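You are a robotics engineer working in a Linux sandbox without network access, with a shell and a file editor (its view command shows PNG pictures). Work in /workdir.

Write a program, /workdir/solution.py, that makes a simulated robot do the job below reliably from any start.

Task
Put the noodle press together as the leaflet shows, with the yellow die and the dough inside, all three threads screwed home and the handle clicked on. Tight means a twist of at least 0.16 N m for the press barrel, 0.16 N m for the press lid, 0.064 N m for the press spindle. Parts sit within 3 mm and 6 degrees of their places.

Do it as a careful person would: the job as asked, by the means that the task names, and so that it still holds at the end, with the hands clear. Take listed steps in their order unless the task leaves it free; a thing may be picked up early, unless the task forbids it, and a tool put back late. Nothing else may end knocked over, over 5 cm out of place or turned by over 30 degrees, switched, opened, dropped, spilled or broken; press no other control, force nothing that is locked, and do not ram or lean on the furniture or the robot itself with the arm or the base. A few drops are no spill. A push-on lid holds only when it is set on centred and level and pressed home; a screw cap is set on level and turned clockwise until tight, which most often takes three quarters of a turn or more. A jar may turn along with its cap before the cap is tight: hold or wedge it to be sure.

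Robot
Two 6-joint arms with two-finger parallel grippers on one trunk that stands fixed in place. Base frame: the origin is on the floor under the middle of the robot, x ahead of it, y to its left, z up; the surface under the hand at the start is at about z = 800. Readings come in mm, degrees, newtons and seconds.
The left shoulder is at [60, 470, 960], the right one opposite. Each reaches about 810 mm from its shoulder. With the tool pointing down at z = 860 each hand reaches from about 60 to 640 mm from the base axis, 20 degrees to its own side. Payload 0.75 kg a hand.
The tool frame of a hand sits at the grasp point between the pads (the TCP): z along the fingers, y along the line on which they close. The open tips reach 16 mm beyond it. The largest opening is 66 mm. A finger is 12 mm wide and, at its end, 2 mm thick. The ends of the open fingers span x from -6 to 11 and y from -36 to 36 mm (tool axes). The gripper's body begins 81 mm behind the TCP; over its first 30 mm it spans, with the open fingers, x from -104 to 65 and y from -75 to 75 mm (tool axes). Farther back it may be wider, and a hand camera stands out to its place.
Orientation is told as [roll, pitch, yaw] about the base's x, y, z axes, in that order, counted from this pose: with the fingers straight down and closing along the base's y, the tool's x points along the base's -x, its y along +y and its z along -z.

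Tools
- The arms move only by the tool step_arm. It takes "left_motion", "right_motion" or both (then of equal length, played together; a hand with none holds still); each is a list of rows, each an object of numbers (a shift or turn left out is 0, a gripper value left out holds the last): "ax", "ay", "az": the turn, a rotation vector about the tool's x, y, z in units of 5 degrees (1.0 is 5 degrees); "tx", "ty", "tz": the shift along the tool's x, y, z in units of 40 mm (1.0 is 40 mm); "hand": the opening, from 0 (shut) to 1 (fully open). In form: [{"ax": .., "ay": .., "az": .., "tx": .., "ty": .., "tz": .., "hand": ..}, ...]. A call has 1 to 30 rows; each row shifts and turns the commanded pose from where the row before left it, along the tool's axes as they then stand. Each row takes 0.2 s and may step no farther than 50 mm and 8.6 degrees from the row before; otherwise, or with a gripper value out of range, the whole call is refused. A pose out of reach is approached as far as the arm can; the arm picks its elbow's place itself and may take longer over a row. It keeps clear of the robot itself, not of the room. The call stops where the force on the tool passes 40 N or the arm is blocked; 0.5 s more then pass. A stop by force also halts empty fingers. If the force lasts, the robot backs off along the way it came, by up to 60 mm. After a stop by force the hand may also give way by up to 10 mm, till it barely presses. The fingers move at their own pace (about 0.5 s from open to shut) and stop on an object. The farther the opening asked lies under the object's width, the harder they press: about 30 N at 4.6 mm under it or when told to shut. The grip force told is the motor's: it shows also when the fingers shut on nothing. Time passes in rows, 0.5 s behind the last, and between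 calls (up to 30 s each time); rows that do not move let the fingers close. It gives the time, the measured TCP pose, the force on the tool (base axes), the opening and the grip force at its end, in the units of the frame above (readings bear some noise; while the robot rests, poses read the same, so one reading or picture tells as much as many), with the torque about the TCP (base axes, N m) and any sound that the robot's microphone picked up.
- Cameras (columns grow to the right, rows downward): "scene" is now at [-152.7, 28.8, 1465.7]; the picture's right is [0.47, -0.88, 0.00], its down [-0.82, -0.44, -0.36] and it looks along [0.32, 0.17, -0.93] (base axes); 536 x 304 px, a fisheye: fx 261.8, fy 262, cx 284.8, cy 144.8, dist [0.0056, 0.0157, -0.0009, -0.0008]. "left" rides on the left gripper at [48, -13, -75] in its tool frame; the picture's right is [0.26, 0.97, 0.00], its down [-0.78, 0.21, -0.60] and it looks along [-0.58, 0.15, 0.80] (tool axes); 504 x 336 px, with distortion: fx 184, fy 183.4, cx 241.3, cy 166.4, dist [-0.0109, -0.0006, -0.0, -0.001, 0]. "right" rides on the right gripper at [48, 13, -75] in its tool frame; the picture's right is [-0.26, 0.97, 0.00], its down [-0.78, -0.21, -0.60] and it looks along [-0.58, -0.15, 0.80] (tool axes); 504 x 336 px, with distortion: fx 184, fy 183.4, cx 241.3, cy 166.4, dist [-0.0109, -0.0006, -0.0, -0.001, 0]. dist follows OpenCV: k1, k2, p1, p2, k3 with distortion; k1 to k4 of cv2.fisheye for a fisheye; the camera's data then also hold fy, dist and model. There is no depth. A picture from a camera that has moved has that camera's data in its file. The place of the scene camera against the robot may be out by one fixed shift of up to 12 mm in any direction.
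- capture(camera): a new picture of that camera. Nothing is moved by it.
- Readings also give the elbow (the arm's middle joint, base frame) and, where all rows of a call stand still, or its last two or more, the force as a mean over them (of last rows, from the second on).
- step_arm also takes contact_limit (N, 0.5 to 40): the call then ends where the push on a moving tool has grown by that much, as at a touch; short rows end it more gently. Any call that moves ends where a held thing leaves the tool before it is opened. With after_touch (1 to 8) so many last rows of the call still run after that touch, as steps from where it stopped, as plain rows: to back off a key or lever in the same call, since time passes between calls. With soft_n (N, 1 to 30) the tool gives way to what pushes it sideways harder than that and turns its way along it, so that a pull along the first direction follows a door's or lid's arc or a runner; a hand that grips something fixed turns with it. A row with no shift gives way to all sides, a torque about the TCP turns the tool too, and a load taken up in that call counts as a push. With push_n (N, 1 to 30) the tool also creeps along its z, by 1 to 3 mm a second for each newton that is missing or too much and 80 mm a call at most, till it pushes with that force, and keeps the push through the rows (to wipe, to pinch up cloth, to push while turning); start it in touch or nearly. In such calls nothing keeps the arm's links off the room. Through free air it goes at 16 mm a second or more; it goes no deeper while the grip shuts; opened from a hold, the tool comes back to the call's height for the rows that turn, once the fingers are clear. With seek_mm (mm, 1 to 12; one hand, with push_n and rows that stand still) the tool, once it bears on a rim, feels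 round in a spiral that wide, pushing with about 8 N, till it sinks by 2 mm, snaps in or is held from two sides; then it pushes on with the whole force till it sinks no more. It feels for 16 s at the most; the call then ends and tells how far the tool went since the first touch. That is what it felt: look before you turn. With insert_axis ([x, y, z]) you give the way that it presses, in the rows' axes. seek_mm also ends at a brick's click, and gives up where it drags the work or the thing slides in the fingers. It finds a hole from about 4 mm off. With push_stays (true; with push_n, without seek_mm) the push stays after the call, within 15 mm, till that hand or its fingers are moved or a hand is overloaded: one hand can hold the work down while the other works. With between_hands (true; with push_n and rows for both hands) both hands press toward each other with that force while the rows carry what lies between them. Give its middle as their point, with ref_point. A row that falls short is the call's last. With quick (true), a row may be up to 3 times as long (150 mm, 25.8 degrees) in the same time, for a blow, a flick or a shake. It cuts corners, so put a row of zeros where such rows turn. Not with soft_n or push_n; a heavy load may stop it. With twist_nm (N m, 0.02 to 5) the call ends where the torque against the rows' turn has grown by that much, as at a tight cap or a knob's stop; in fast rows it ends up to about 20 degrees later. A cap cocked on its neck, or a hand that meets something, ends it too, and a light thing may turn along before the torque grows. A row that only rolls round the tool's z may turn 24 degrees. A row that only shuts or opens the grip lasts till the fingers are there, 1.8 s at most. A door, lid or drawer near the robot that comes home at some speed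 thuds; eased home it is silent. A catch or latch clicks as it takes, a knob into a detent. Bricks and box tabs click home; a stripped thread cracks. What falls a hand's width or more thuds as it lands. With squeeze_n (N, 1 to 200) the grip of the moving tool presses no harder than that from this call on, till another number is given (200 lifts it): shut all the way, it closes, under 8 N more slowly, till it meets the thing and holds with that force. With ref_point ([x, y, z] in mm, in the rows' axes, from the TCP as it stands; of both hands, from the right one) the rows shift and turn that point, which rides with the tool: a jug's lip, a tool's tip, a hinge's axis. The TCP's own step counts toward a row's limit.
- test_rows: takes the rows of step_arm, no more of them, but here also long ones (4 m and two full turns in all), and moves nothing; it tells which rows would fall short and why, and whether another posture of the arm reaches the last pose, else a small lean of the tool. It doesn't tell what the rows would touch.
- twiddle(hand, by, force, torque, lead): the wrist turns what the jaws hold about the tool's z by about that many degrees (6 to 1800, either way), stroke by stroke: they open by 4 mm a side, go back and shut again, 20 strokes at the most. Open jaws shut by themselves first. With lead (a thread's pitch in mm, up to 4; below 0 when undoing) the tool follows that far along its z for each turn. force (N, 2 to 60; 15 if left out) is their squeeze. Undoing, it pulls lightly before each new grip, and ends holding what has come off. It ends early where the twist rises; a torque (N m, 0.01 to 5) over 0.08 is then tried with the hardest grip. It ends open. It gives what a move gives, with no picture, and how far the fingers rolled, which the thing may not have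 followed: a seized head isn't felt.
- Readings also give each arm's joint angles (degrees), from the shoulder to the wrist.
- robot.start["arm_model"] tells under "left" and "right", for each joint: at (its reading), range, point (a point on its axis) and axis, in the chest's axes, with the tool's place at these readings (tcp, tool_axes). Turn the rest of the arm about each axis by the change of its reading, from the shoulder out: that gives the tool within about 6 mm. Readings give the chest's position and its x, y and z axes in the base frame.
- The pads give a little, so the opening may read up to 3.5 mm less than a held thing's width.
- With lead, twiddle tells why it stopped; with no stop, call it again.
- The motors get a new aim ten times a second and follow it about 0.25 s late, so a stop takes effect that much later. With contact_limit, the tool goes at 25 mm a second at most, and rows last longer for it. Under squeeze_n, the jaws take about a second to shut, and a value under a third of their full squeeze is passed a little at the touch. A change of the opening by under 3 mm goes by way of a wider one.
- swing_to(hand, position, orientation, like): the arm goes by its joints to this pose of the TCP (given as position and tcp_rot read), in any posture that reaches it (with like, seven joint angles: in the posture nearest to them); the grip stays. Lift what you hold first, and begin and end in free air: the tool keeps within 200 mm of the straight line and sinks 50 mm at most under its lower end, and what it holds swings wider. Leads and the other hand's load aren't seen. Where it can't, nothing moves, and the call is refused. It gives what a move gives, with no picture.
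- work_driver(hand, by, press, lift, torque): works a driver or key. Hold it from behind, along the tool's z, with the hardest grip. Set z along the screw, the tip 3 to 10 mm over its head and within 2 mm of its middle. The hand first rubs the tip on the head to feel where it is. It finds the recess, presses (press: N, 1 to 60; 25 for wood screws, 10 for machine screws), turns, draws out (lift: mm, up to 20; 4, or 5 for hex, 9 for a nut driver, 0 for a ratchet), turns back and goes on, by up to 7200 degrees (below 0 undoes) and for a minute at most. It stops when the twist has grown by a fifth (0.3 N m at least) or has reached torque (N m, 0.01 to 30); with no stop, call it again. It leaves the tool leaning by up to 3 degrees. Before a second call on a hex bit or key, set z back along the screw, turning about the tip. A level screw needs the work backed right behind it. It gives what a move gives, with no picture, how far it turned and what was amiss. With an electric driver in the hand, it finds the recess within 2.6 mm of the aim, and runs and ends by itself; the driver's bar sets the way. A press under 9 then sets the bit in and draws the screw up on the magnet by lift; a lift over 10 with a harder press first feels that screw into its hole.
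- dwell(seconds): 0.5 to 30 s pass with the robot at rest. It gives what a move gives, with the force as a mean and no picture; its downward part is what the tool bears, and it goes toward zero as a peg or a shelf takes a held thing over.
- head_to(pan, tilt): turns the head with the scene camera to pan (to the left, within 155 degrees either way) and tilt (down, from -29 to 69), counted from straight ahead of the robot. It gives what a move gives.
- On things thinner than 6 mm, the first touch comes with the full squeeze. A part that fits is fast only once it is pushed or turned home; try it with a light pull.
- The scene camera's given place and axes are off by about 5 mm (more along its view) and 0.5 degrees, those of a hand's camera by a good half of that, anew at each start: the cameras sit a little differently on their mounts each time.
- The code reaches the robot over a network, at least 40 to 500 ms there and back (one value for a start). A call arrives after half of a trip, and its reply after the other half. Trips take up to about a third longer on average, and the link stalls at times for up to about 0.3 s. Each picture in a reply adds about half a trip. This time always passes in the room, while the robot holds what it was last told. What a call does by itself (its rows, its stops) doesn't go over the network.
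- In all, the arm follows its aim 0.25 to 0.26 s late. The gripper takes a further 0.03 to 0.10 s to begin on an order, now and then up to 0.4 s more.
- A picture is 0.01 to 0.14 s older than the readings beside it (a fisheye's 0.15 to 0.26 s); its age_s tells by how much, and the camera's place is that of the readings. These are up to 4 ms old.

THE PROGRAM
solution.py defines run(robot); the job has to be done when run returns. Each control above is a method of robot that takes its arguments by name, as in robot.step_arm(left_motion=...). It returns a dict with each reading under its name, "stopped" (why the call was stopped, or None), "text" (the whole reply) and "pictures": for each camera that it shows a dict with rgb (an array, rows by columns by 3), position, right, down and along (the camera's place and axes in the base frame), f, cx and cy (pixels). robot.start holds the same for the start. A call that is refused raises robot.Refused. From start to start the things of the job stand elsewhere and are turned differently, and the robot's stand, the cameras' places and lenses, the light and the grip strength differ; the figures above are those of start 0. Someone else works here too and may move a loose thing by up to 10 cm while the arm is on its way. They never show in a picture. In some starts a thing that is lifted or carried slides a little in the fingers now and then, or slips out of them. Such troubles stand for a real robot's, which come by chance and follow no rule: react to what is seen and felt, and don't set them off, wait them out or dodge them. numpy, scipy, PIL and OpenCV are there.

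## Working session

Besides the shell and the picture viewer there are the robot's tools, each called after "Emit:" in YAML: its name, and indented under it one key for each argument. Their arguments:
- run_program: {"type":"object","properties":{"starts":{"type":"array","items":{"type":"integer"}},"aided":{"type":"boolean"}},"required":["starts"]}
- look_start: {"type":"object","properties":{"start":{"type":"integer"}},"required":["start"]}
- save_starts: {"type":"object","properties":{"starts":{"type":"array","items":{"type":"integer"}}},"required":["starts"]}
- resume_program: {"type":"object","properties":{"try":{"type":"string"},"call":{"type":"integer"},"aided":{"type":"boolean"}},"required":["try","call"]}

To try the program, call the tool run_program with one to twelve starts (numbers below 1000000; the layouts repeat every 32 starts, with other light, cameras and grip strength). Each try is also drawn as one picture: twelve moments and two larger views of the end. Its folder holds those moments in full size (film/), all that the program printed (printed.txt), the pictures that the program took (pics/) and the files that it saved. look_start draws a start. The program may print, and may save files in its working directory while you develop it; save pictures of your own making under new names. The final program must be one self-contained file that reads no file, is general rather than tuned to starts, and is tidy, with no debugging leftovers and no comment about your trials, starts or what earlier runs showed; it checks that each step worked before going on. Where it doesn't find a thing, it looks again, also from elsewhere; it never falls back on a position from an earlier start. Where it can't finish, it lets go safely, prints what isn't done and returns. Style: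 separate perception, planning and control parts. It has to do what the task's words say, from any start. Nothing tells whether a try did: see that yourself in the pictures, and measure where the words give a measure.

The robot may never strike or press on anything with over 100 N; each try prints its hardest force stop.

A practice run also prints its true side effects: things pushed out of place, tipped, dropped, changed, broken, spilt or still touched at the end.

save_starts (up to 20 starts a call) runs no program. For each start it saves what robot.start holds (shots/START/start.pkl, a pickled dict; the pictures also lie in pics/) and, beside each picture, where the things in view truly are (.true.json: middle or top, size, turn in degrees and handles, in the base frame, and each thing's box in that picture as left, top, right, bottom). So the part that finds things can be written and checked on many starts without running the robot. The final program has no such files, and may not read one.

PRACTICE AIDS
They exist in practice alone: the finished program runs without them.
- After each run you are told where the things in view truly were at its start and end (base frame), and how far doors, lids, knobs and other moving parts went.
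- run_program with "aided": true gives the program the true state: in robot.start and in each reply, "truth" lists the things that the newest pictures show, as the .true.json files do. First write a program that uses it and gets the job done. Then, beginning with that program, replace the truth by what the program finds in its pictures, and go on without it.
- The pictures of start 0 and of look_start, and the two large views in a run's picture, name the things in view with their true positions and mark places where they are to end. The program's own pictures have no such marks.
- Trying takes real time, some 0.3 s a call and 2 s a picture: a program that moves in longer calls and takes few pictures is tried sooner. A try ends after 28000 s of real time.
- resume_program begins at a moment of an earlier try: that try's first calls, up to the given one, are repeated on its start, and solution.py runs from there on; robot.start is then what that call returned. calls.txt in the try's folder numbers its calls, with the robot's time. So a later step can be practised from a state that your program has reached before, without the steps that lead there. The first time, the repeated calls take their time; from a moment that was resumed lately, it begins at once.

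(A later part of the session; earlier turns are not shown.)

```bash
cd /workdir; ls; ls dev; wc -l src/*.py; cat src/g_job.py
```

```text
dev
pics
runs
shots
solution.py
src
src_024
src_025
src_028
src_030
src_031
src_032
start0
__pycache__
build.py
cal0.py
ck
col0.py
crop.py
data.py
det0.py
det1.py
det2.py
dl.py
ed.py
ep.py
ep2.py
ep3.py
exp
fing.pkl
fing.py
fing2.py
fit0.py
fitshape.py
geo0.py
geo1.pkl
geo1.py
gm.py
l
lay.py
lg.sh
lib.py
m.png
m0.png
m1.png
map0.py
mc.py
mc1.txt
mc2a.txt
mc2b.txt
mont.py
pk.py
s
sh.py
shape.pkl
shape2.py
shape3.py
show.py
t1.py
t2.py
t3.py
t4.py
t5.py
t6.py
t7.py
t8.py
t9.py
tab.py
tab.txt
trace.py
v0.py
why.py
   281 src/a_geometry.py
   251 src/b_models.py
   487 src/c_vision.py
   206 src/d_scene.py
   480 src/e_planning.py
   400 src/f_control.py
   380 src/g_job.py
  2485 total


# ======================================================================================
# The job
# ======================================================================================

CROSS = np.array([(1, 0), (-1, 0), (0, 1), (0, -1)])


class Job:
    """Goes through the leaflet, checks each step, and tries it again if it failed."""
    ATTEMPTS = 9

    def __init__(self, robot):
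        self.robot, self.body = robot, Body(robot)
        self.scene, self.calibration = self.body.scene, self.body.calibration
        self.planner = Planner(self.scene, {side: hand.reach for side, hand in self.body.hands.items()})
        self.done = []
        self.troubled = False

    def work(self):
        if self.attempt("survey", self.body.survey):
            for step in STEPS:
                if not self.attempt(step.part.name, self.carry_out, step):
                    break
                self.done.append(step)
        self.attempt("clearing the hands", self.let_go)

    def attempt(self, name, action, *arguments):
        """Tries an action till it works; whatever goes wrong, the hands back off before anything else is done."""
        for _ in range(self.ATTEMPTS):
            try:
                if self.troubled:
                    self.troubled = False
                    self.recover()
                action(*arguments)
                return True
            except Exception as trouble:
                print(f"{name}: {trouble}")
                self.troubled = True
        return False

    def recover(self):
        """Notes what was lost from the hands and backs them off."""
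        reply = self.robot.dwell(seconds=0.5)
        for side in sorted(self.body.out):
            hand = self.body.hands[side]
            hand.read(reply)
            if hand.load and hand.opening < 3:
                part, where = hand.load.part, hand.tool @ hand.load.pose
                self.scene.places[part], hand.load = shift(z=COUNTER - part.lowest(where)) @ where, None
            if hand.load:
                hand.withdraw(30 * Z)
            else:
                hand.withdraw(-30 * hand.tool[:3, 2])
                hand.open_to(MAX_OPENING)

    def let_go(self):
        hand = self.body.busy_hand()
        if hand.load:
            self.put_down(hand)
        self.body.park()

    def carry_out(self, step):
        hand = self.body.busy_hand()
        if step.part not in self.scene.fitted:
            if not hand.load:
                self.make_room(step)
                hand = self.fetch(step)
                if step.part in (DIE, LID, SPINDLE):        # the last chance before a thread; the part may have been in the way
                    self.make_room(step, gain=4)
            self.set_on(step, self.body.hand(hand.side))
        self.check_seat(step, hand)
        if step.thread:
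            self.screw(step)
        if step.part is HANDLE and not any(hand.snapped for hand in self.body.hands.values()):
            self.click(step)

    # ---- fetching ----

    def fetch(self, step):
        """Gets a part into a hand that can set it on, if need be by way of a better place on the counter."""
        part, searched = step.part, False
        for _ in range(7):
            if part not in self.scene.places:
                self.body.search(part)
            hand = self.body.hand("left" if part.middle(self.scene.places[part])[1] > -20 else "right")
            views = self.body.inspect(hand, part)
            if not views:
                continue
            cost, grasp, direct = self.planner.fetching(step)
            if cost > 9 and not searched:
                self.body.search(part)
                searched = True
            elif grasp is None:
                self.planner.stuck.add(part)
                raise Trouble("there is no way to grasp it")
            else:
                hand = self.body.hand(grasp.side)
                self.pick(hand, part, grasp, views)
                if direct:
                    return hand
                self.put_down(hand)
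        raise Trouble("it does not get into the hand as it should")

    def pick(self, hand, part, grasp, views):
        screens = self.scene.things(part)
        hand.open_to(grasp.opening)
        self.body.reach(hand, grasp.tool @ shift(z=-self.planner.standoff(grasp)))
        view = hand.look()
        near = refine([view], part.solids, grasp.where, (6, 6, 6, 2, 2, 2), (6, 4, 3, 2, 1, 0.8), screens)
        if near.score < part.sure:
            raise Trouble("it is no longer where it was")
        fit = refine(views + [view], part.solids, near.pose, (5, 5, 5, 4, 4, 4), (3, 2, 1.5, 1, 0.8), screens, slack=3)
        grasp.where = levelled(part, fit.pose)
        if not hand.approach(grasp.tool, 4.5 if tilt(grasp.where) < 60 else 6):
            self.planner.blocked.append(grasp.tool)
            raise Trouble("the fingers met something on the way to it")
        self.close_on(hand, grasp)
        held = inv(hand.tool) @ grasp.where
        hand.load = Load(part, shift(y=-(held @ grasp.grip.tool @ PINCH)[1, 3]) @ held, grasp.grip.width, grasp.where)
        del self.scene.places[part]
        hand.withdraw(50 * Z)
        self.check_load(hand, hand.look())

    def close_on(self, hand, grasp):
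        hand.open_to(0)
        if not -5 < hand.opening - grasp.grip.width < 3:
            self.planner.blocked.append(grasp.tool)
            hand.open_to(grasp.opening)
            raise Trouble("the fingers did not close on it as they should")

    def check_load(self, hand, view):
        """Makes sure that the part is still in the hand, and sees how it sits there."""
        if hand.opening < 3:
            raise Trouble("it slipped out of the fingers")
        fit = refit_held(view, hand.load.part, hand.tool, hand.load.pose, self.scene.things())
        if fit.score > 0.25:
            hand.load.pose = fit.pose

    def release(self, hand):
        hand.open_to(hand.load.width + 6)
        hand.load = None
        hand.withdraw(-STANDOFF * hand.tool[:3, 2])

    def put_down(self, hand):
        load = hand.load
        where = self.planner.resting_place(hand.side, load)
        self.body.reach(hand, shift(z=30) @ where @ inv(load.pose))
        self.check_load(hand, hand.look())
        self.planner.relayed.append((load.part, where[:3, 3]))
        if self.lower(hand, where, 12, -26) < -18:
            raise Trouble("there is nothing to put it down on")
        self.scene.places[load.part] = hand.tool @ load.pose
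        self.release(hand)

    def lower(self, hand, where, free, end, within=np.inf):
        """Brings the held part down till it touches, from free to end above a pose, centred over it to within that much.

        Gives how high above that pose it ends.
        """
        def miss():
            return (hand.tool @ hand.load.pose - where)[:3, 3]

        def tool(height):
            return pose(where[:3, 2] * height) @ where @ inv(hand.load.pose)

        for _ in range(4):
            hand.slide(tool(free), 6)
            if norm(np.cross(miss(), where[:3, 2])) < within:
                break
        hand.feel(tool(end), -where[:3, 2], 4)
        if hand.opening < 3:
            raise Trouble("it slipped out of the fingers")
        return miss()[2]

    # ---- setting on ----

    def sight(self, hand, refit=True):
        """Looks at the press, and at the part in the hand if there is one; gives the press's fit."""
        view = hand.look()
        self.calibration.loosen_stand(0.7, 0.3)
        if hand.load and refit:
            self.check_load(hand, view)
        return self.body.sight_press(hand, view)

    def come_to(self, hand, tool_at):
        """Brings the hand to tool_at(the press's pose), by way of a good look at the press; gives that pose."""
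        tool = tool_at(self.scene.stand)
        for outlook in islice(self.planner.outlooks(hand.side, tool, hand.opening, hand.load), 3):
            if self.body.go(hand, hand.reach.joints(outlook)) and (press := self.sight(hand)).score:
                if not np.allclose(outlook, tool):
                    self.body.reach(hand, tool_at(press.pose))
                    press = self.sight(hand)
                return press.pose
        self.body.find_stand()
        raise Trouble("the press is not where it was")

    def line_up(self, step, hand):
        """Holds the part over the press; gives the press's pose and the part's turn against it."""
        load = hand.load
        for _ in range(3):
            stand, held = self.scene.stand, load.pose
            _, where = self.planner.setting_on(hand.side, step, inv(held), load.width)
            if where is None:
                self.put_down(hand)
                raise Trouble("it cannot be set on the way it is held")
            spin = pose(rotation=inv(stand) @ where)
            seat = self.come_to(hand, lambda press: press @ shift(z=step.hover) @ spin @ inv(load.pose))
            if norm(seat[:3, 3] - stand[:3, 3]) < 12 and angle_between(held[:3, 2], load.pose[:3, 2]) < 8:
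                hand.slide(seat @ shift(z=step.rim + 9) @ spin @ inv(load.pose), 8, rest=1)
                return self.sight(hand, refit=not step.inside).pose, spin
        raise Trouble("it does not line up with the press")

    def set_on(self, step, hand):
        seat, spin = self.line_up(step, hand)
        if not (self.find_hole if step.part is SPINDLE else self.insert)(step, hand, seat, spin):
            raise Trouble("it does not go on")
        self.scene.fitted[step.part] = shift(z=step.rest) @ spin
        self.release(hand)

    def probe(self, step, hand, target, aim, end):
        """Lowers the part by touch, aimed ahead of and beside a pose; gives the press's pose and the part's on it."""
        sideways = unit(hand.tool[:3, 1] * [1, 1, 0])
        self.lower(hand, pose(aim[0] * np.cross(sideways, Z) + aim[1] * sideways) @ target, step.rim + 4, end, 0.9)
        return self.seen_on(step, hand)

    def seen_on(self, step, hand):
        seat = self.sight(hand, refit=not step.inside).pose
        return seat, inv(seat) @ hand.tool @ hand.load.pose

    def insert(self, step, hand, seat, spin):
        """If the part lands on the rim, it is aimed anew, then a little beside, and at last it feels round."""
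        lowest = self.planner.lowest_level(step, seat @ spin, inv(hand.load.pose), hand.load.width)
        for attempt, aim in enumerate([(0, 0)] * 2 + (2.5 * CROSS if step.telling else 0 * CROSS[:2]).tolist() + [None, (0, 0)]):
            if aim is None:
                hand.press(4, seek_mm=6)
                seat, where = self.seen_on(step, hand)
            else:
                seat, where = self.probe(step, hand, seat @ spin, aim, lowest - 6 * (lowest <= step.rest))
            if step.has_gone_on(where, attempt):
                if step.inside and where[2, 3] < lowest - 1.5:
                    hand.withdraw((lowest - where[2, 3]) * Z)
                return True
        return False

    def find_hole(self, step, hand, seat, spin):
        """For a part that goes in too little to see it: it has to get lower than on the rim, which is felt first."""
        def level(q):
            return (self.calibration.tool(hand.side, q) @ PINCH)[2, 3]

        on_rim = None
        for aim in [(0, 8)] + [(0, 0)] * 3 + (1.6 * CROSS).tolist() + [(0, 0)] * 2:
            seat, where = self.probe(step, hand, seat @ spin, aim, step.rest - 7)
            if on_rim is None or level(hand.touch) > level(on_rim) - 1.6:
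                on_rim = hand.touch
            elif norm(where[:2, 3]) < 4.5:
                return True
        return False

    def measure(self, step, hand):
        """The fit of a part on the press, in the stand's frame; if it looks amiss, it is looked at from elsewhere."""
        target, views = apply(self.scene.stand, (step.rim + step.part.height / 3) * Z), []
        for distance in (0, 170, 220):
            view = self.body.view(hand, target, distance, 15 if step.inside else 50, views[1:]) if distance else hand.look()
            if view is not None:
                views.append(view)
                self.calibration.loosen_stand(0.7, 0.5)
                fit = self.scene.find_on_press(step, view, self.body.sight_press(hand, view).pose)
                if step.holds(fit):
                    break
        return fit

    def check_seat(self, step, hand):
        """Makes sure that a part sits centred and upright on the press; gives its level."""
        fit = self.measure(step, hand)
        if not step.holds(fit):
            self.scene.places[step.part] = self.scene.stand @ fit.pose
            del self.scene.fitted[step.part]
            raise Trouble("it does not sit right on the press")
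        self.scene.fitted[step.part] = shift(z=fit.pose[2, 3]) @ turn(Z, heading(fit.pose[:3, 0]))
        return fit.pose[2, 3]

    # ---- fastening ----

    def screw(self, step):
        """Runs a part down its thread till it binds and tightens it slowly; it has to be home by then."""
        part, thread, hand = step.part, step.thread, self.body.hand("left")
        if not (self.turn(step, hand, part.grips[0], 8.4, thread.binding)
                and self.turn(step, hand, thread.wrench, 1, thread.tight)):
            raise Trouble("it does not get tight")
        fit = self.measure(step, hand)
        if (fit.pose if step.holds(fit) else self.scene.fitted[part])[2, 3] > step.home + 2.5:
            raise Trouble("it binds before it is home")
        self.scene.fitted[part] = shift(z=step.home)
        self.scene.fast.append(part)

    def turn(self, step, hand, grip, pace, twist):
        """Turns a part stroke by stroke, at pace degrees a row; True if it met that twist."""
        grasp = self.planner.turning(step.part, grip)
        if grasp is None:
            raise Trouble("the hand does not get over it to turn it")
        self.reach_round(hand, grasp)
        for _ in range(10):
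            self.centre(step, hand, grasp)
            self.close_on(hand, grasp)
            turned = hand.roll(30 * pace, pace, step.thread.pitch, twist_nm=twist)
            bound = "torque" in str(hand.reply["stopped"])
            hand.open_to(grasp.opening)
            grasp.where = shift(z=-step.thread.pitch * turned / 360) @ grasp.where
            self.scene.fitted[step.part] = shift(z=np.clip(grasp.where[2, 3] - COUNTER, step.home, step.rest))
            if bound:
                break
            hand.roll(-turned)
        hand.withdraw(STANDOFF * Z)
        self.calibration.loosen_stand(1.5, 1.5)
        return bound

    def centre(self, step, hand, grasp):
        """Brings the open fingers evenly round a part on its thread."""
        grasp.where = self.scene.track(step.part, hand.look(), grasp.where)
        if grasp.where is None:
            raise Trouble("it is not between the fingers")
        for _ in range(3):
            if norm(offset(grasp.tool, hand.tool)[:3] / [1, 1, 2]) > 1:
                hand.slide(grasp.tool, 4)

    def click(self, step):
        top = self.scene.stand @ shift(z=self.scene.fitted[HANDLE][2, 3] + HANDLE.height)
        _, (side, tool) = self.planner.pressing(top)
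        hand, on_stand = self.body.hand(side), inv(self.scene.stand) @ tool
        hand.open_to(0)
        tool = self.come_to(hand, lambda press: shift(z=25) @ press @ on_stand) @ on_stand
        hand.slide(shift(z=8) @ tool, 8)
        hand.slide(shift(z=-4) @ tool, 4, contact_limit=4)
        for force in (10, 18, 28):
            hand.press(force, rows=8)
            if hand.snapped:
                break
        hand.withdraw(35 * Z)
        hand.open_to(MAX_OPENING)
        if self.check_seat(step, hand) > step.home + 2:
            raise Trouble("it has not clicked on")

    def make_room(self, step, gain=1.5):
        """Slides the press with a free hand to where the arms work clearly better on it, or off a part that it covers."""
        handhold = BARREL if BARREL in self.scene.fast else STAND
        sides = [side for side, hand in self.body.hands.items() if not hand.load]
        for _ in range(2):
            if step.part is BARREL or not (plan := self.planner.dragging(handhold, sides, gain)):
                break
            grasp, way = plan
            hand = self.body.hand(grasp.side)
            self.reach_round(hand, grasp)
            self.close_on(hand, grasp)
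            self.calibration.set_stand(pose(hand.drag(way)) @ self.scene.stand, 5, 4)
            hand.open_to(grasp.opening)
            hand.withdraw(-STANDOFF * hand.tool[:3, 2])
            if not self.sight(hand).score:
                self.body.calibrate(hand)

    def reach_round(self, hand, grasp):
        """Brings the open fingers round a part of the press."""
        on_stand = inv(self.scene.stand) @ grasp.where

        def poised(press):
            grasp.where = press @ on_stand
            return grasp.tool @ shift(z=-self.planner.standoff(grasp))

        hand.open_to(grasp.opening)
        grasp.where = self.come_to(hand, poised) @ on_stand
        if not hand.approach(grasp.tool):
            raise Trouble("the fingers met something on the way to it")


def run(robot):
    job = Job(robot)
    job.work()
    missing = [step.part.name for step in STEPS if step not in job.done]
    print("Not done: " + ", ".join(missing) if missing else "The press is put together.")
```

```bash
cd /workdir; cat src/f_control.py
```

```text
# ======================================================================================
# Control
# ======================================================================================

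def told_tool(reply, side):
    turned = Rotation.from_euler("xyz", reply[side + "_tcp_rot"], degrees=True).as_matrix()
    return pose(reply[side + "_position"], turned @ DOWN[:3, :3])


def row(step):
    return dict(zip(("tx", "ty", "tz", "ax", "ay", "az"), map(float, np.r_[step[:3] / 40, step[3:] / 5])))


STILL = {"tz": 0.0}


class Trouble(Exception):
    """Something went wrong that another attempt may mend."""


@dataclass
class Load:
    """A part in a hand."""
    part: Part
    pose: np.ndarray        # in the tool's frame
    width: float
    origin: np.ndarray      # where it was picked up

    @property
    def solids(self):
        return placed(self.part.solids, self.pose)

    @property
    def skin(self):
        return apply(self.pose, self.part.skin[::3])


class Hand:
    """Moves one arm to true poses, allowing for the calibration and for the friction of the joints."""
    FRICTION = np.array([0.12, 0.58, 0.42, 0.14, 0.24, 0.08])
    SAG = np.array([0, -0.5, 0.2, 0, 0, 0])

    def __init__(self, robot, side, arm, calibration):
        self.robot, self.side, self.arm, self.calibration = robot, side, arm, calibration
        self.reach = Reach(side, calibration)
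        self.band = self.FRICTION.copy()
        self.wound = np.zeros(6)        # where each joint is in its dead band, from -1 to 1
        self.load = None
        self.snapped = False            # whether a catch was heard to take
        self.read(robot.start)
        self.touch = self.q             # the readings at which it last felt farthest ahead

    def read(self, reply):
        self.reply = reply
        self.q = self.sharpened(np.delete(reply[self.side + "_joint angles"], 2), told_tool(reply, self.side))
        self.opening = reply[self.side + "_opening"]
        self.force = np.array(reply[self.side + "_ft_force"])
        self.torque = np.array(reply[self.side + "_ft_torque"])
        self.snapped |= "snap" in str(reply.get("heard"))
        return reply

    def sharpened(self, q, tool):
        """Joint angles near q that agree with the tool's pose, which is told more finely."""
        scale = np.array([1, 1, 1, 2, 2, 2])
        here = self.arm.forward(q)
        jacobian = np.array([offset(here, self.arm.forward(q + 0.01 * e)) * scale for e in np.eye(6)]).T / 0.01
        return q + np.linalg.solve(jacobian.T @ jacobian + 0.3 * np.eye(6), jacobian.T @ (offset(here, tool) * scale))

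    @property
    def tool(self):
        return self.calibration.tool(self.side, self.q)

    def call(self, rows, **options):
        return self.read(self.robot.step_arm(**{self.side + "_motion": rows}, **options))

    def follow(self, path, rest=0, opening=None, **options):
        """Runs through a list of joint readings; False if the arm was stopped on the way."""
        begin, wound = self.q, self.wound
        previous, rows = begin, []
        aim = self.arm.forward(begin + self.SAG + self.band * wound)
        for q in path:
            change = q - previous
            wound = np.where(np.abs(change) > 0.02, np.sign(change), wound)
            goal = self.arm.forward(q + self.SAG + self.band * wound)
            step = offset(aim, goal)
            count = int(np.ceil(max(norm(step[:3]) / 49, norm(step[3:]) / 8.4, 1e-9)))
            for k in range(count):
                part = offset(aim, goal) / (count - k)
                rows.append(row(part))
                aim = nudge(aim, part)
            previous = q
        rows += [STILL] * rest
        if opening is not None:
            rows[0] = dict(rows[0], hand=float(opening / MAX_OPENING))
        for first in range(0, len(rows), 30):
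            reply = self.call(rows[first:first + 30], **options)
            if reply["stopped"] or any("out of reach" in key for key in reply):
                self.wound = np.zeros(6)
                return False
        self.note_lag(begin, path[-1], wound)
        return True

    def note_lag(self, begin, goal, wound):
        """Joints that moved are at the edge of their dead band; the others are somewhere inside it."""
        moved, swung = self.q - begin, np.abs(wound - self.wound)
        if np.abs(moved).max() < 8:
            beyond = np.clip((self.q - goal) * wound, -0.4, 0.4) + 0.03
            self.band = np.clip(self.band - 0.12 * beyond * swung, 0.3 * self.FRICTION, 2 * self.FRICTION)
        inside = np.clip(wound + (goal - self.q) / self.band, -1, 1)
        self.wound = np.where((np.abs(moved) > 0.05) & (moved * wound > 0), wound, inside)

    def line(self, goal, pace=30.0, turn_pace=6.0):
        """Joint readings along the straight way to a true pose, or None if it leaves the arm's reach."""
        start = self.tool
        step = offset(start, goal)
        count = int(np.ceil(max(norm(step[:3]) / pace, norm(step[3:]) / turn_pace, 1e-9)))
        path = [self.calibration.joints(self.side, nudge(start, step * (k + 1) / count)) for k in range(count)]
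        return None if any(q is None for q in path) else path

    def slide(self, goal, pace=30.0, **options):
        path = self.line(goal, pace)
        return path is not None and self.follow(path, **options)

    def feel(self, goal, ahead, force, shove=4):
        """Moves ahead to a pose unless it meets something; friction also stops the arm, so each stop is tested by a shove."""
        def left():
            return (goal - self.tool)[:3, 3] @ ahead

        for _ in range(8):
            free, self.touch = self.slide(goal, 3, contact_limit=force), self.q
            if not free and left() > 2 and self.bears(np.clip(left(), 4, shove) * unit((goal - self.tool)[:3, 3])):
                break
            if free or left() <= 2:
                return True
        return False

    def bears(self, way):
        """Whether the hand fails to follow a short way further; if so, the strain is taken off again."""
        start = self.tool
        self.slide(pose(way) @ start, 4)
        if (self.tool - start)[:3, 3] @ unit(way) > 1.2:
            return False
        self.touch = self.q
        self.call([row(np.r_[-way @ start[:3, :3], 0, 0, 0])])
        return True

    def approach(self, goal, slack=4.5):
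        """Glides in along the tool's axis in ever shorter legs; False if it ends more than slack short of the goal."""
        def back():
            return -offset(goal, self.tool)[2]

        free = all(self.slide(goal @ shift(z=-gap), 12) for gap in (back() - 12, 25) if gap >= 25)
        for gap in (10, 3, 0):
            if free and (back() > gap + 1 or not gap):
                free = self.feel(goal @ shift(z=-gap), goal[:3, 2], 6, shove=7)
        for _ in range(3):
            if (there := (np.abs(offset(goal, self.tool)[:3]) < [4, 5, slack]).all()) or (not free and back() > 0):
                break
            self.slide(goal, 3, contact_limit=8)
        return there

    def drag(self, way):
        """Slides what the hand holds along the counter, and then lets the arm's spring relax; gives how far it went."""
        start, asked, width = self.tool[:3, 3], np.zeros(3), self.opening
        for _ in range(4):
            left = (start + way - self.tool[:3, 3]) * [1, 1, 0]
            if norm(left) < 4:
                break
            if not self.slide(pose(left) @ self.tool, 8, rest=1) or self.opening < width - 3:
                return self.tool[:3, 3] - start
            asked += left
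        went = (self.tool[:3, 3] - start) * [1, 1, 0]
        self.slide(pose(went - asked) @ self.tool, 8, rest=1)
        return went

    def withdraw(self, way):
        """Backs off along a way (in the base frame), as far as the arm reaches."""
        for share in (1, 0.75, 0.5, 0.25):
            if self.reach.joints(pose(share * way) @ self.tool) is not None:
                return self.slide(pose(share * way) @ self.tool, 15, rest=1)
        return False

    def press(self, force, rows=2, **options):
        """Pushes straight down with that force."""
        self.call([STILL] * rows, push_n=force, insert_axis=(-self.tool[2, :3]).tolist(), **options)
        self.wound = np.zeros(6)
        return self.reply

    def roll(self, angle, pace=23.0, pitch=0.0, **options):
        """Turns the wrist, clockwise as seen from behind, and follows a thread of that pitch; gives how far it turned."""
        before, count = self.q[5], max(1, int(np.ceil(abs(angle) / pace - 1e-6)))
        if self.call([row(np.array([0, 0, pitch / 360, 0, 0, 1]) * angle / count)] * count, **options)["stopped"]:
            self.wound = np.zeros(6)
        return self.arm.mirror * (self.q[5] - before)

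    def travel(self, corners, pace=40.0):
        """Moves by the joints through those postures; False if the arm was stopped or did not get there."""
        path = []
        for a, b in zip([self.q] + corners, corners):
            if np.abs(b - a).max() > 0.01:
                path += self.reach.between(a, b, pace, eased=True)
        if path and not self.follow(path, rest=1):
            return False
        if np.abs(self.q - corners[-1]).max() > 20:
            goal = self.arm.forward(corners[-1] + self.SAG)
            turned = Rotation.from_matrix(goal[:3, :3] @ DOWN[:3, :3].T).as_euler("xyz", degrees=True)
            try:
                self.read(self.robot.swing_to(hand=self.side, position=goal[:3, 3].tolist(), orientation=turned.tolist(),
                                              like=np.insert(corners[-1], 2, 0).tolist()))
            except self.robot.Refused:
                return False
            self.wound = np.zeros(6)
        return np.abs(self.q - corners[-1]).max() <= 20

    def open_to(self, width, **options):
        return self.call([{"hand": float(np.clip(width / MAX_OPENING, 0, 1))}], **options)

    def look(self):
        picture = self.robot.capture(camera=self.side)["pictures"][self.side]
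        self.q = self.sharpened(self.q, told_pose(picture) @ inv(self.calibration.mounts[self.side]))
        return View(picture, self.calibration.camera(self.side, self.q), placed(fingers(self.opening), self.tool))


class Body:
    """Brings the arms where they are wanted, one at a time, and uses their cameras to keep the scene true."""
    SIDES = {"right": -1, "left": 1}
    FIRST_VIEWS = {"left": ((290, 30), (230, 35), (200, 20), (200, 45), (200, 30)),
                   "right": ((300, 45), (240, 45), (220, 35), (220, 55), (220, 45))}

    def __init__(self, robot):
        self.robot = robot
        reply = robot.dwell(seconds=1)
        arms = {side: Arm(side, robot.start) for side in self.SIDES}
        pictures = {side: robot.capture(camera=side)["pictures"][side] for side in self.SIDES}
        mounts = {side: inv(told_tool(reply, side)) @ told_pose(pictures[side]) for side in self.SIDES}
        self.calibration = Calibration(arms, mounts)
        for side in self.SIDES:
            self.calibration.set_mount(side, *fit_mount([(pictures[side], reply[side + "_opening"])], mounts[side]))
        self.hands = {side: Hand(robot, side, arms[side], self.calibration) for side in self.SIDES}
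        self.scene = Scene(self.calibration)
        self.out = set(self.SIDES)      # the arms that are not parked
        self.head_shift = np.eye(4)
        self.sweeps = cycle([(0, 35), (-100, 25), (60, 42)])

    def go(self, hand, q):
        """Travels to a posture round the things; False if there is no way."""
        load = hand.load and hand.load.skin
        corners = q is not None and hand.reach.route(hand.q, q, hand.opening, self.scene.obstacles(), load)
        if corners and not hand.travel(corners):
            raise Trouble("the arm was stopped on its way")
        return bool(corners)

    def reach(self, hand, tool):
        if not self.go(hand, hand.reach.joints(tool)):
            raise Trouble("there is no way for the arm")

    def park(self, but=None):
        for side in sorted(self.out - {but}):
            self.reach(self.hands[side], pose((270, 470 * self.SIDES[side], 1130), DOWN))
            self.out.remove(side)

    def hand(self, side):
        """The hand of that side, once the other is out of its way."""
        self.park(but=side)
        self.out.add(side)
        return self.hands[side]

    def busy_hand(self):
        """The hand that holds something, else the one that is out."""
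        return self.hand(max(self.SIDES, key=lambda side: (self.hands[side].load is not None, side in self.out, side == "left")))

    def head_view(self, pan=8):
        self.park()
        self.robot.head_to(pan=pan, tilt=46)
        self.robot.dwell(seconds=0.5)
        picture = self.robot.capture(camera="scene")["pictures"]["scene"]
        return View(picture, self.head_shift @ told_pose(picture))

    def view(self, hand, target, distance, slant=33.0, earlier=(), screens=()):
        """A view of a point, from another side than the earlier views; None if the hand gets to no such place."""
        sights = [unit(target - view.eye) for view in earlier]
        postures = hand.reach.viewpoints(target, distance, self.scene.obstacles(), list(screens), hand.q, sights, slant)
        return hand.look() if any(self.go(hand, q) for q in islice(postures, 4)) else None

    def overview(self, hand):
        """Views of the hand's half of the counter from high up, with the readings at which they were taken."""
        shots = []
        for y, lean in ((420, -10), (420, 22), (170, 22), (170, -10)):
            if self.go(hand, hand.reach.joints(pose((290, y * self.SIDES[hand.side], 1140), aimed(0, lean)))):
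                shots.append((hand.look(), hand.q))
        return shots

    def sight_press(self, hand, view):
        """Finds the press in a hand's newest view and corrects the calibration by it.

        Gives its fit; if it is not found, that is the known pose with no score.
        """
        calibration = self.calibration
        fit = self.scene.find_press(view, placed(hand.load.solids, hand.tool) if hand.load else [])
        seen = inv(view.camera) @ fit.pose
        if fit.score < STAND.sure:
            return Fit(self.scene.stand)
        if not calibration.observe(hand.side, hand.q, seen, fit.information):
            if fit.score < STAND.sure + 0.1 or fit.share < 0.3:
                return Fit(self.scene.stand)
            calibration.set_stand(fit.pose, 8, 4)
            calibration.loosen_arm(hand.side, 0.3)
            calibration.observe(hand.side, hand.q, seen, fit.information)
        view.move(calibration.camera(hand.side, hand.q))
        return Fit(calibration.weighed(view.camera @ seen, fit.information), fit.score)

    def find_stand(self):
        """Looks for the stand with the head's camera; gives the view that shows it."""
        for pan in (8, -15, 30):
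            head = self.head_view(pan)
            stand = find_large(head, STAND, tiles((200, 650), (-300, 600), 150, COUNTER), 75)
            if stand.score > STAND.sure - 0.1:
                self.calibration.set_stand(stand.pose, 10, 4)
                return head
        raise Trouble("the stand is not to be seen")

    def calibrate(self, hand):
        """Views the stand from several sides; gives the views with their readings."""
        shots, sightings = [], 0
        for distance, slant in self.FIRST_VIEWS[hand.side] * 2:
            view = self.view(hand, apply(self.scene.stand, 70 * Z), distance, slant, [view for view, _ in shots])
            if view is not None:
                shots.append((view, hand.q))
                sightings += self.sight_press(hand, view).score > 0
            if sightings == 5:
                return shots
        if sightings < 2:
            raise Trouble(f"the {hand.side} hand's camera does not find the stand")
        return shots

    def survey(self):
        """Finds the stand, calibrates the arms on it, maps the counter and finds the things on it."""
        scene, head = self.scene, self.find_stand()
        first = scene.stand[:3, 3]
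        leaflet = find_large(head, LEAFLET, tiles((400, 800), (200, 700), 100, COUNTER), 50, scene.things())
        if leaflet.score > LEAFLET.sure:
            scene.places[LEAFLET] = leaflet.pose
        shots = {side: self.overview(self.hand(side)) + self.calibrate(self.hands[side]) for side in self.SIDES}
        for side in self.SIDES:
            for view, q in shots[side]:
                view.move(self.calibration.camera(side, q))
        views = [view for side in self.SIDES for view, _ in shots[side]]
        if norm(scene.stand[:3, 3] - first) < 28:
            self.head_shift = pose(scene.stand[:3, 3] - first)
            head.move(self.head_shift @ head.camera)
            scene.places = {part: self.head_shift @ where for part, where in scene.places.items()}
        scene.ground = Ground(views, scene.things(), scene.stand)
        wide = [view for side in self.SIDES for view, _ in shots[side][:4]]
        self.look_for(PARTS, [head] + wide, [head] + views)
        scene.take_stock([HOLDER], [head], [head] + views)

    def sweep(self):
        """Slanting views from nearer by, all along the counter; each sweep takes them from other places."""
        views, (aside, slant) = [], next(self.sweeps)
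        for side, ys in (("right", (-330, -110)), ("left", (110, 330, 530))):
            hand = self.hand(side)
            for y, ahead in product(ys, (80, 260)):
                target = np.array([self.scene.ground.edge + ahead, y + aside, COUNTER + 40])
                views += filter(None, [self.view(hand, target, 290, slant, views[-1:])])
        return views

    def look_for(self, parts, searched, views):
        """Finds the parts in the views, and those that they do not show in a sweep."""
        self.scene.take_stock(parts, searched, views)
        if missing := [part for part in parts if part not in self.scene.places]:
            nearer = self.sweep()
            self.scene.take_stock(missing, nearer, views + nearer)

    def search(self, part):
        """Looks for a part all over the counter, and brings the map up to date."""
        views = [self.head_view()] + [view for side in self.SIDES for view, _ in self.overview(self.hand(side))]
        self.look_for([part], views, views)
        self.scene.ground.renew(Ground(views[1:], self.scene.things(), self.scene.stand))
        if part not in self.scene.places:
            raise Trouble(f"the {part.name} is not to be seen")

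    def inspect(self, hand, part):
        """Looks closely at a loose part from two sides; gives the views, or None if it is not where it was."""
        scene, views = self.scene, []
        where = scene.places[part]
        middle, screens = part.middle(where), scene.things(part)
        for distance in (230, 180):
            views += filter(None, [self.view(hand, middle, distance, earlier=views, screens=screens)])
        if not views:
            raise Trouble(f"the camera does not get near the {part.name}")
        for level, reach in ((max(part.lowest(where), COUNTER), 60), (COUNTER + BOARD / 2, 110)):
            fit = examine(part, views, np.r_[middle[:2], level], reach, screens, guesses=[where])
            if fit.score > part.sure and scene.possible(part, fit.pose):
                scene.places[part] = settled(part, fit.pose, views, screens)
                return views if norm(part.middle(fit.pose) - middle) < 35 else None
        del scene.places[part]
        scene.misses.append((part, middle))
        return None
```

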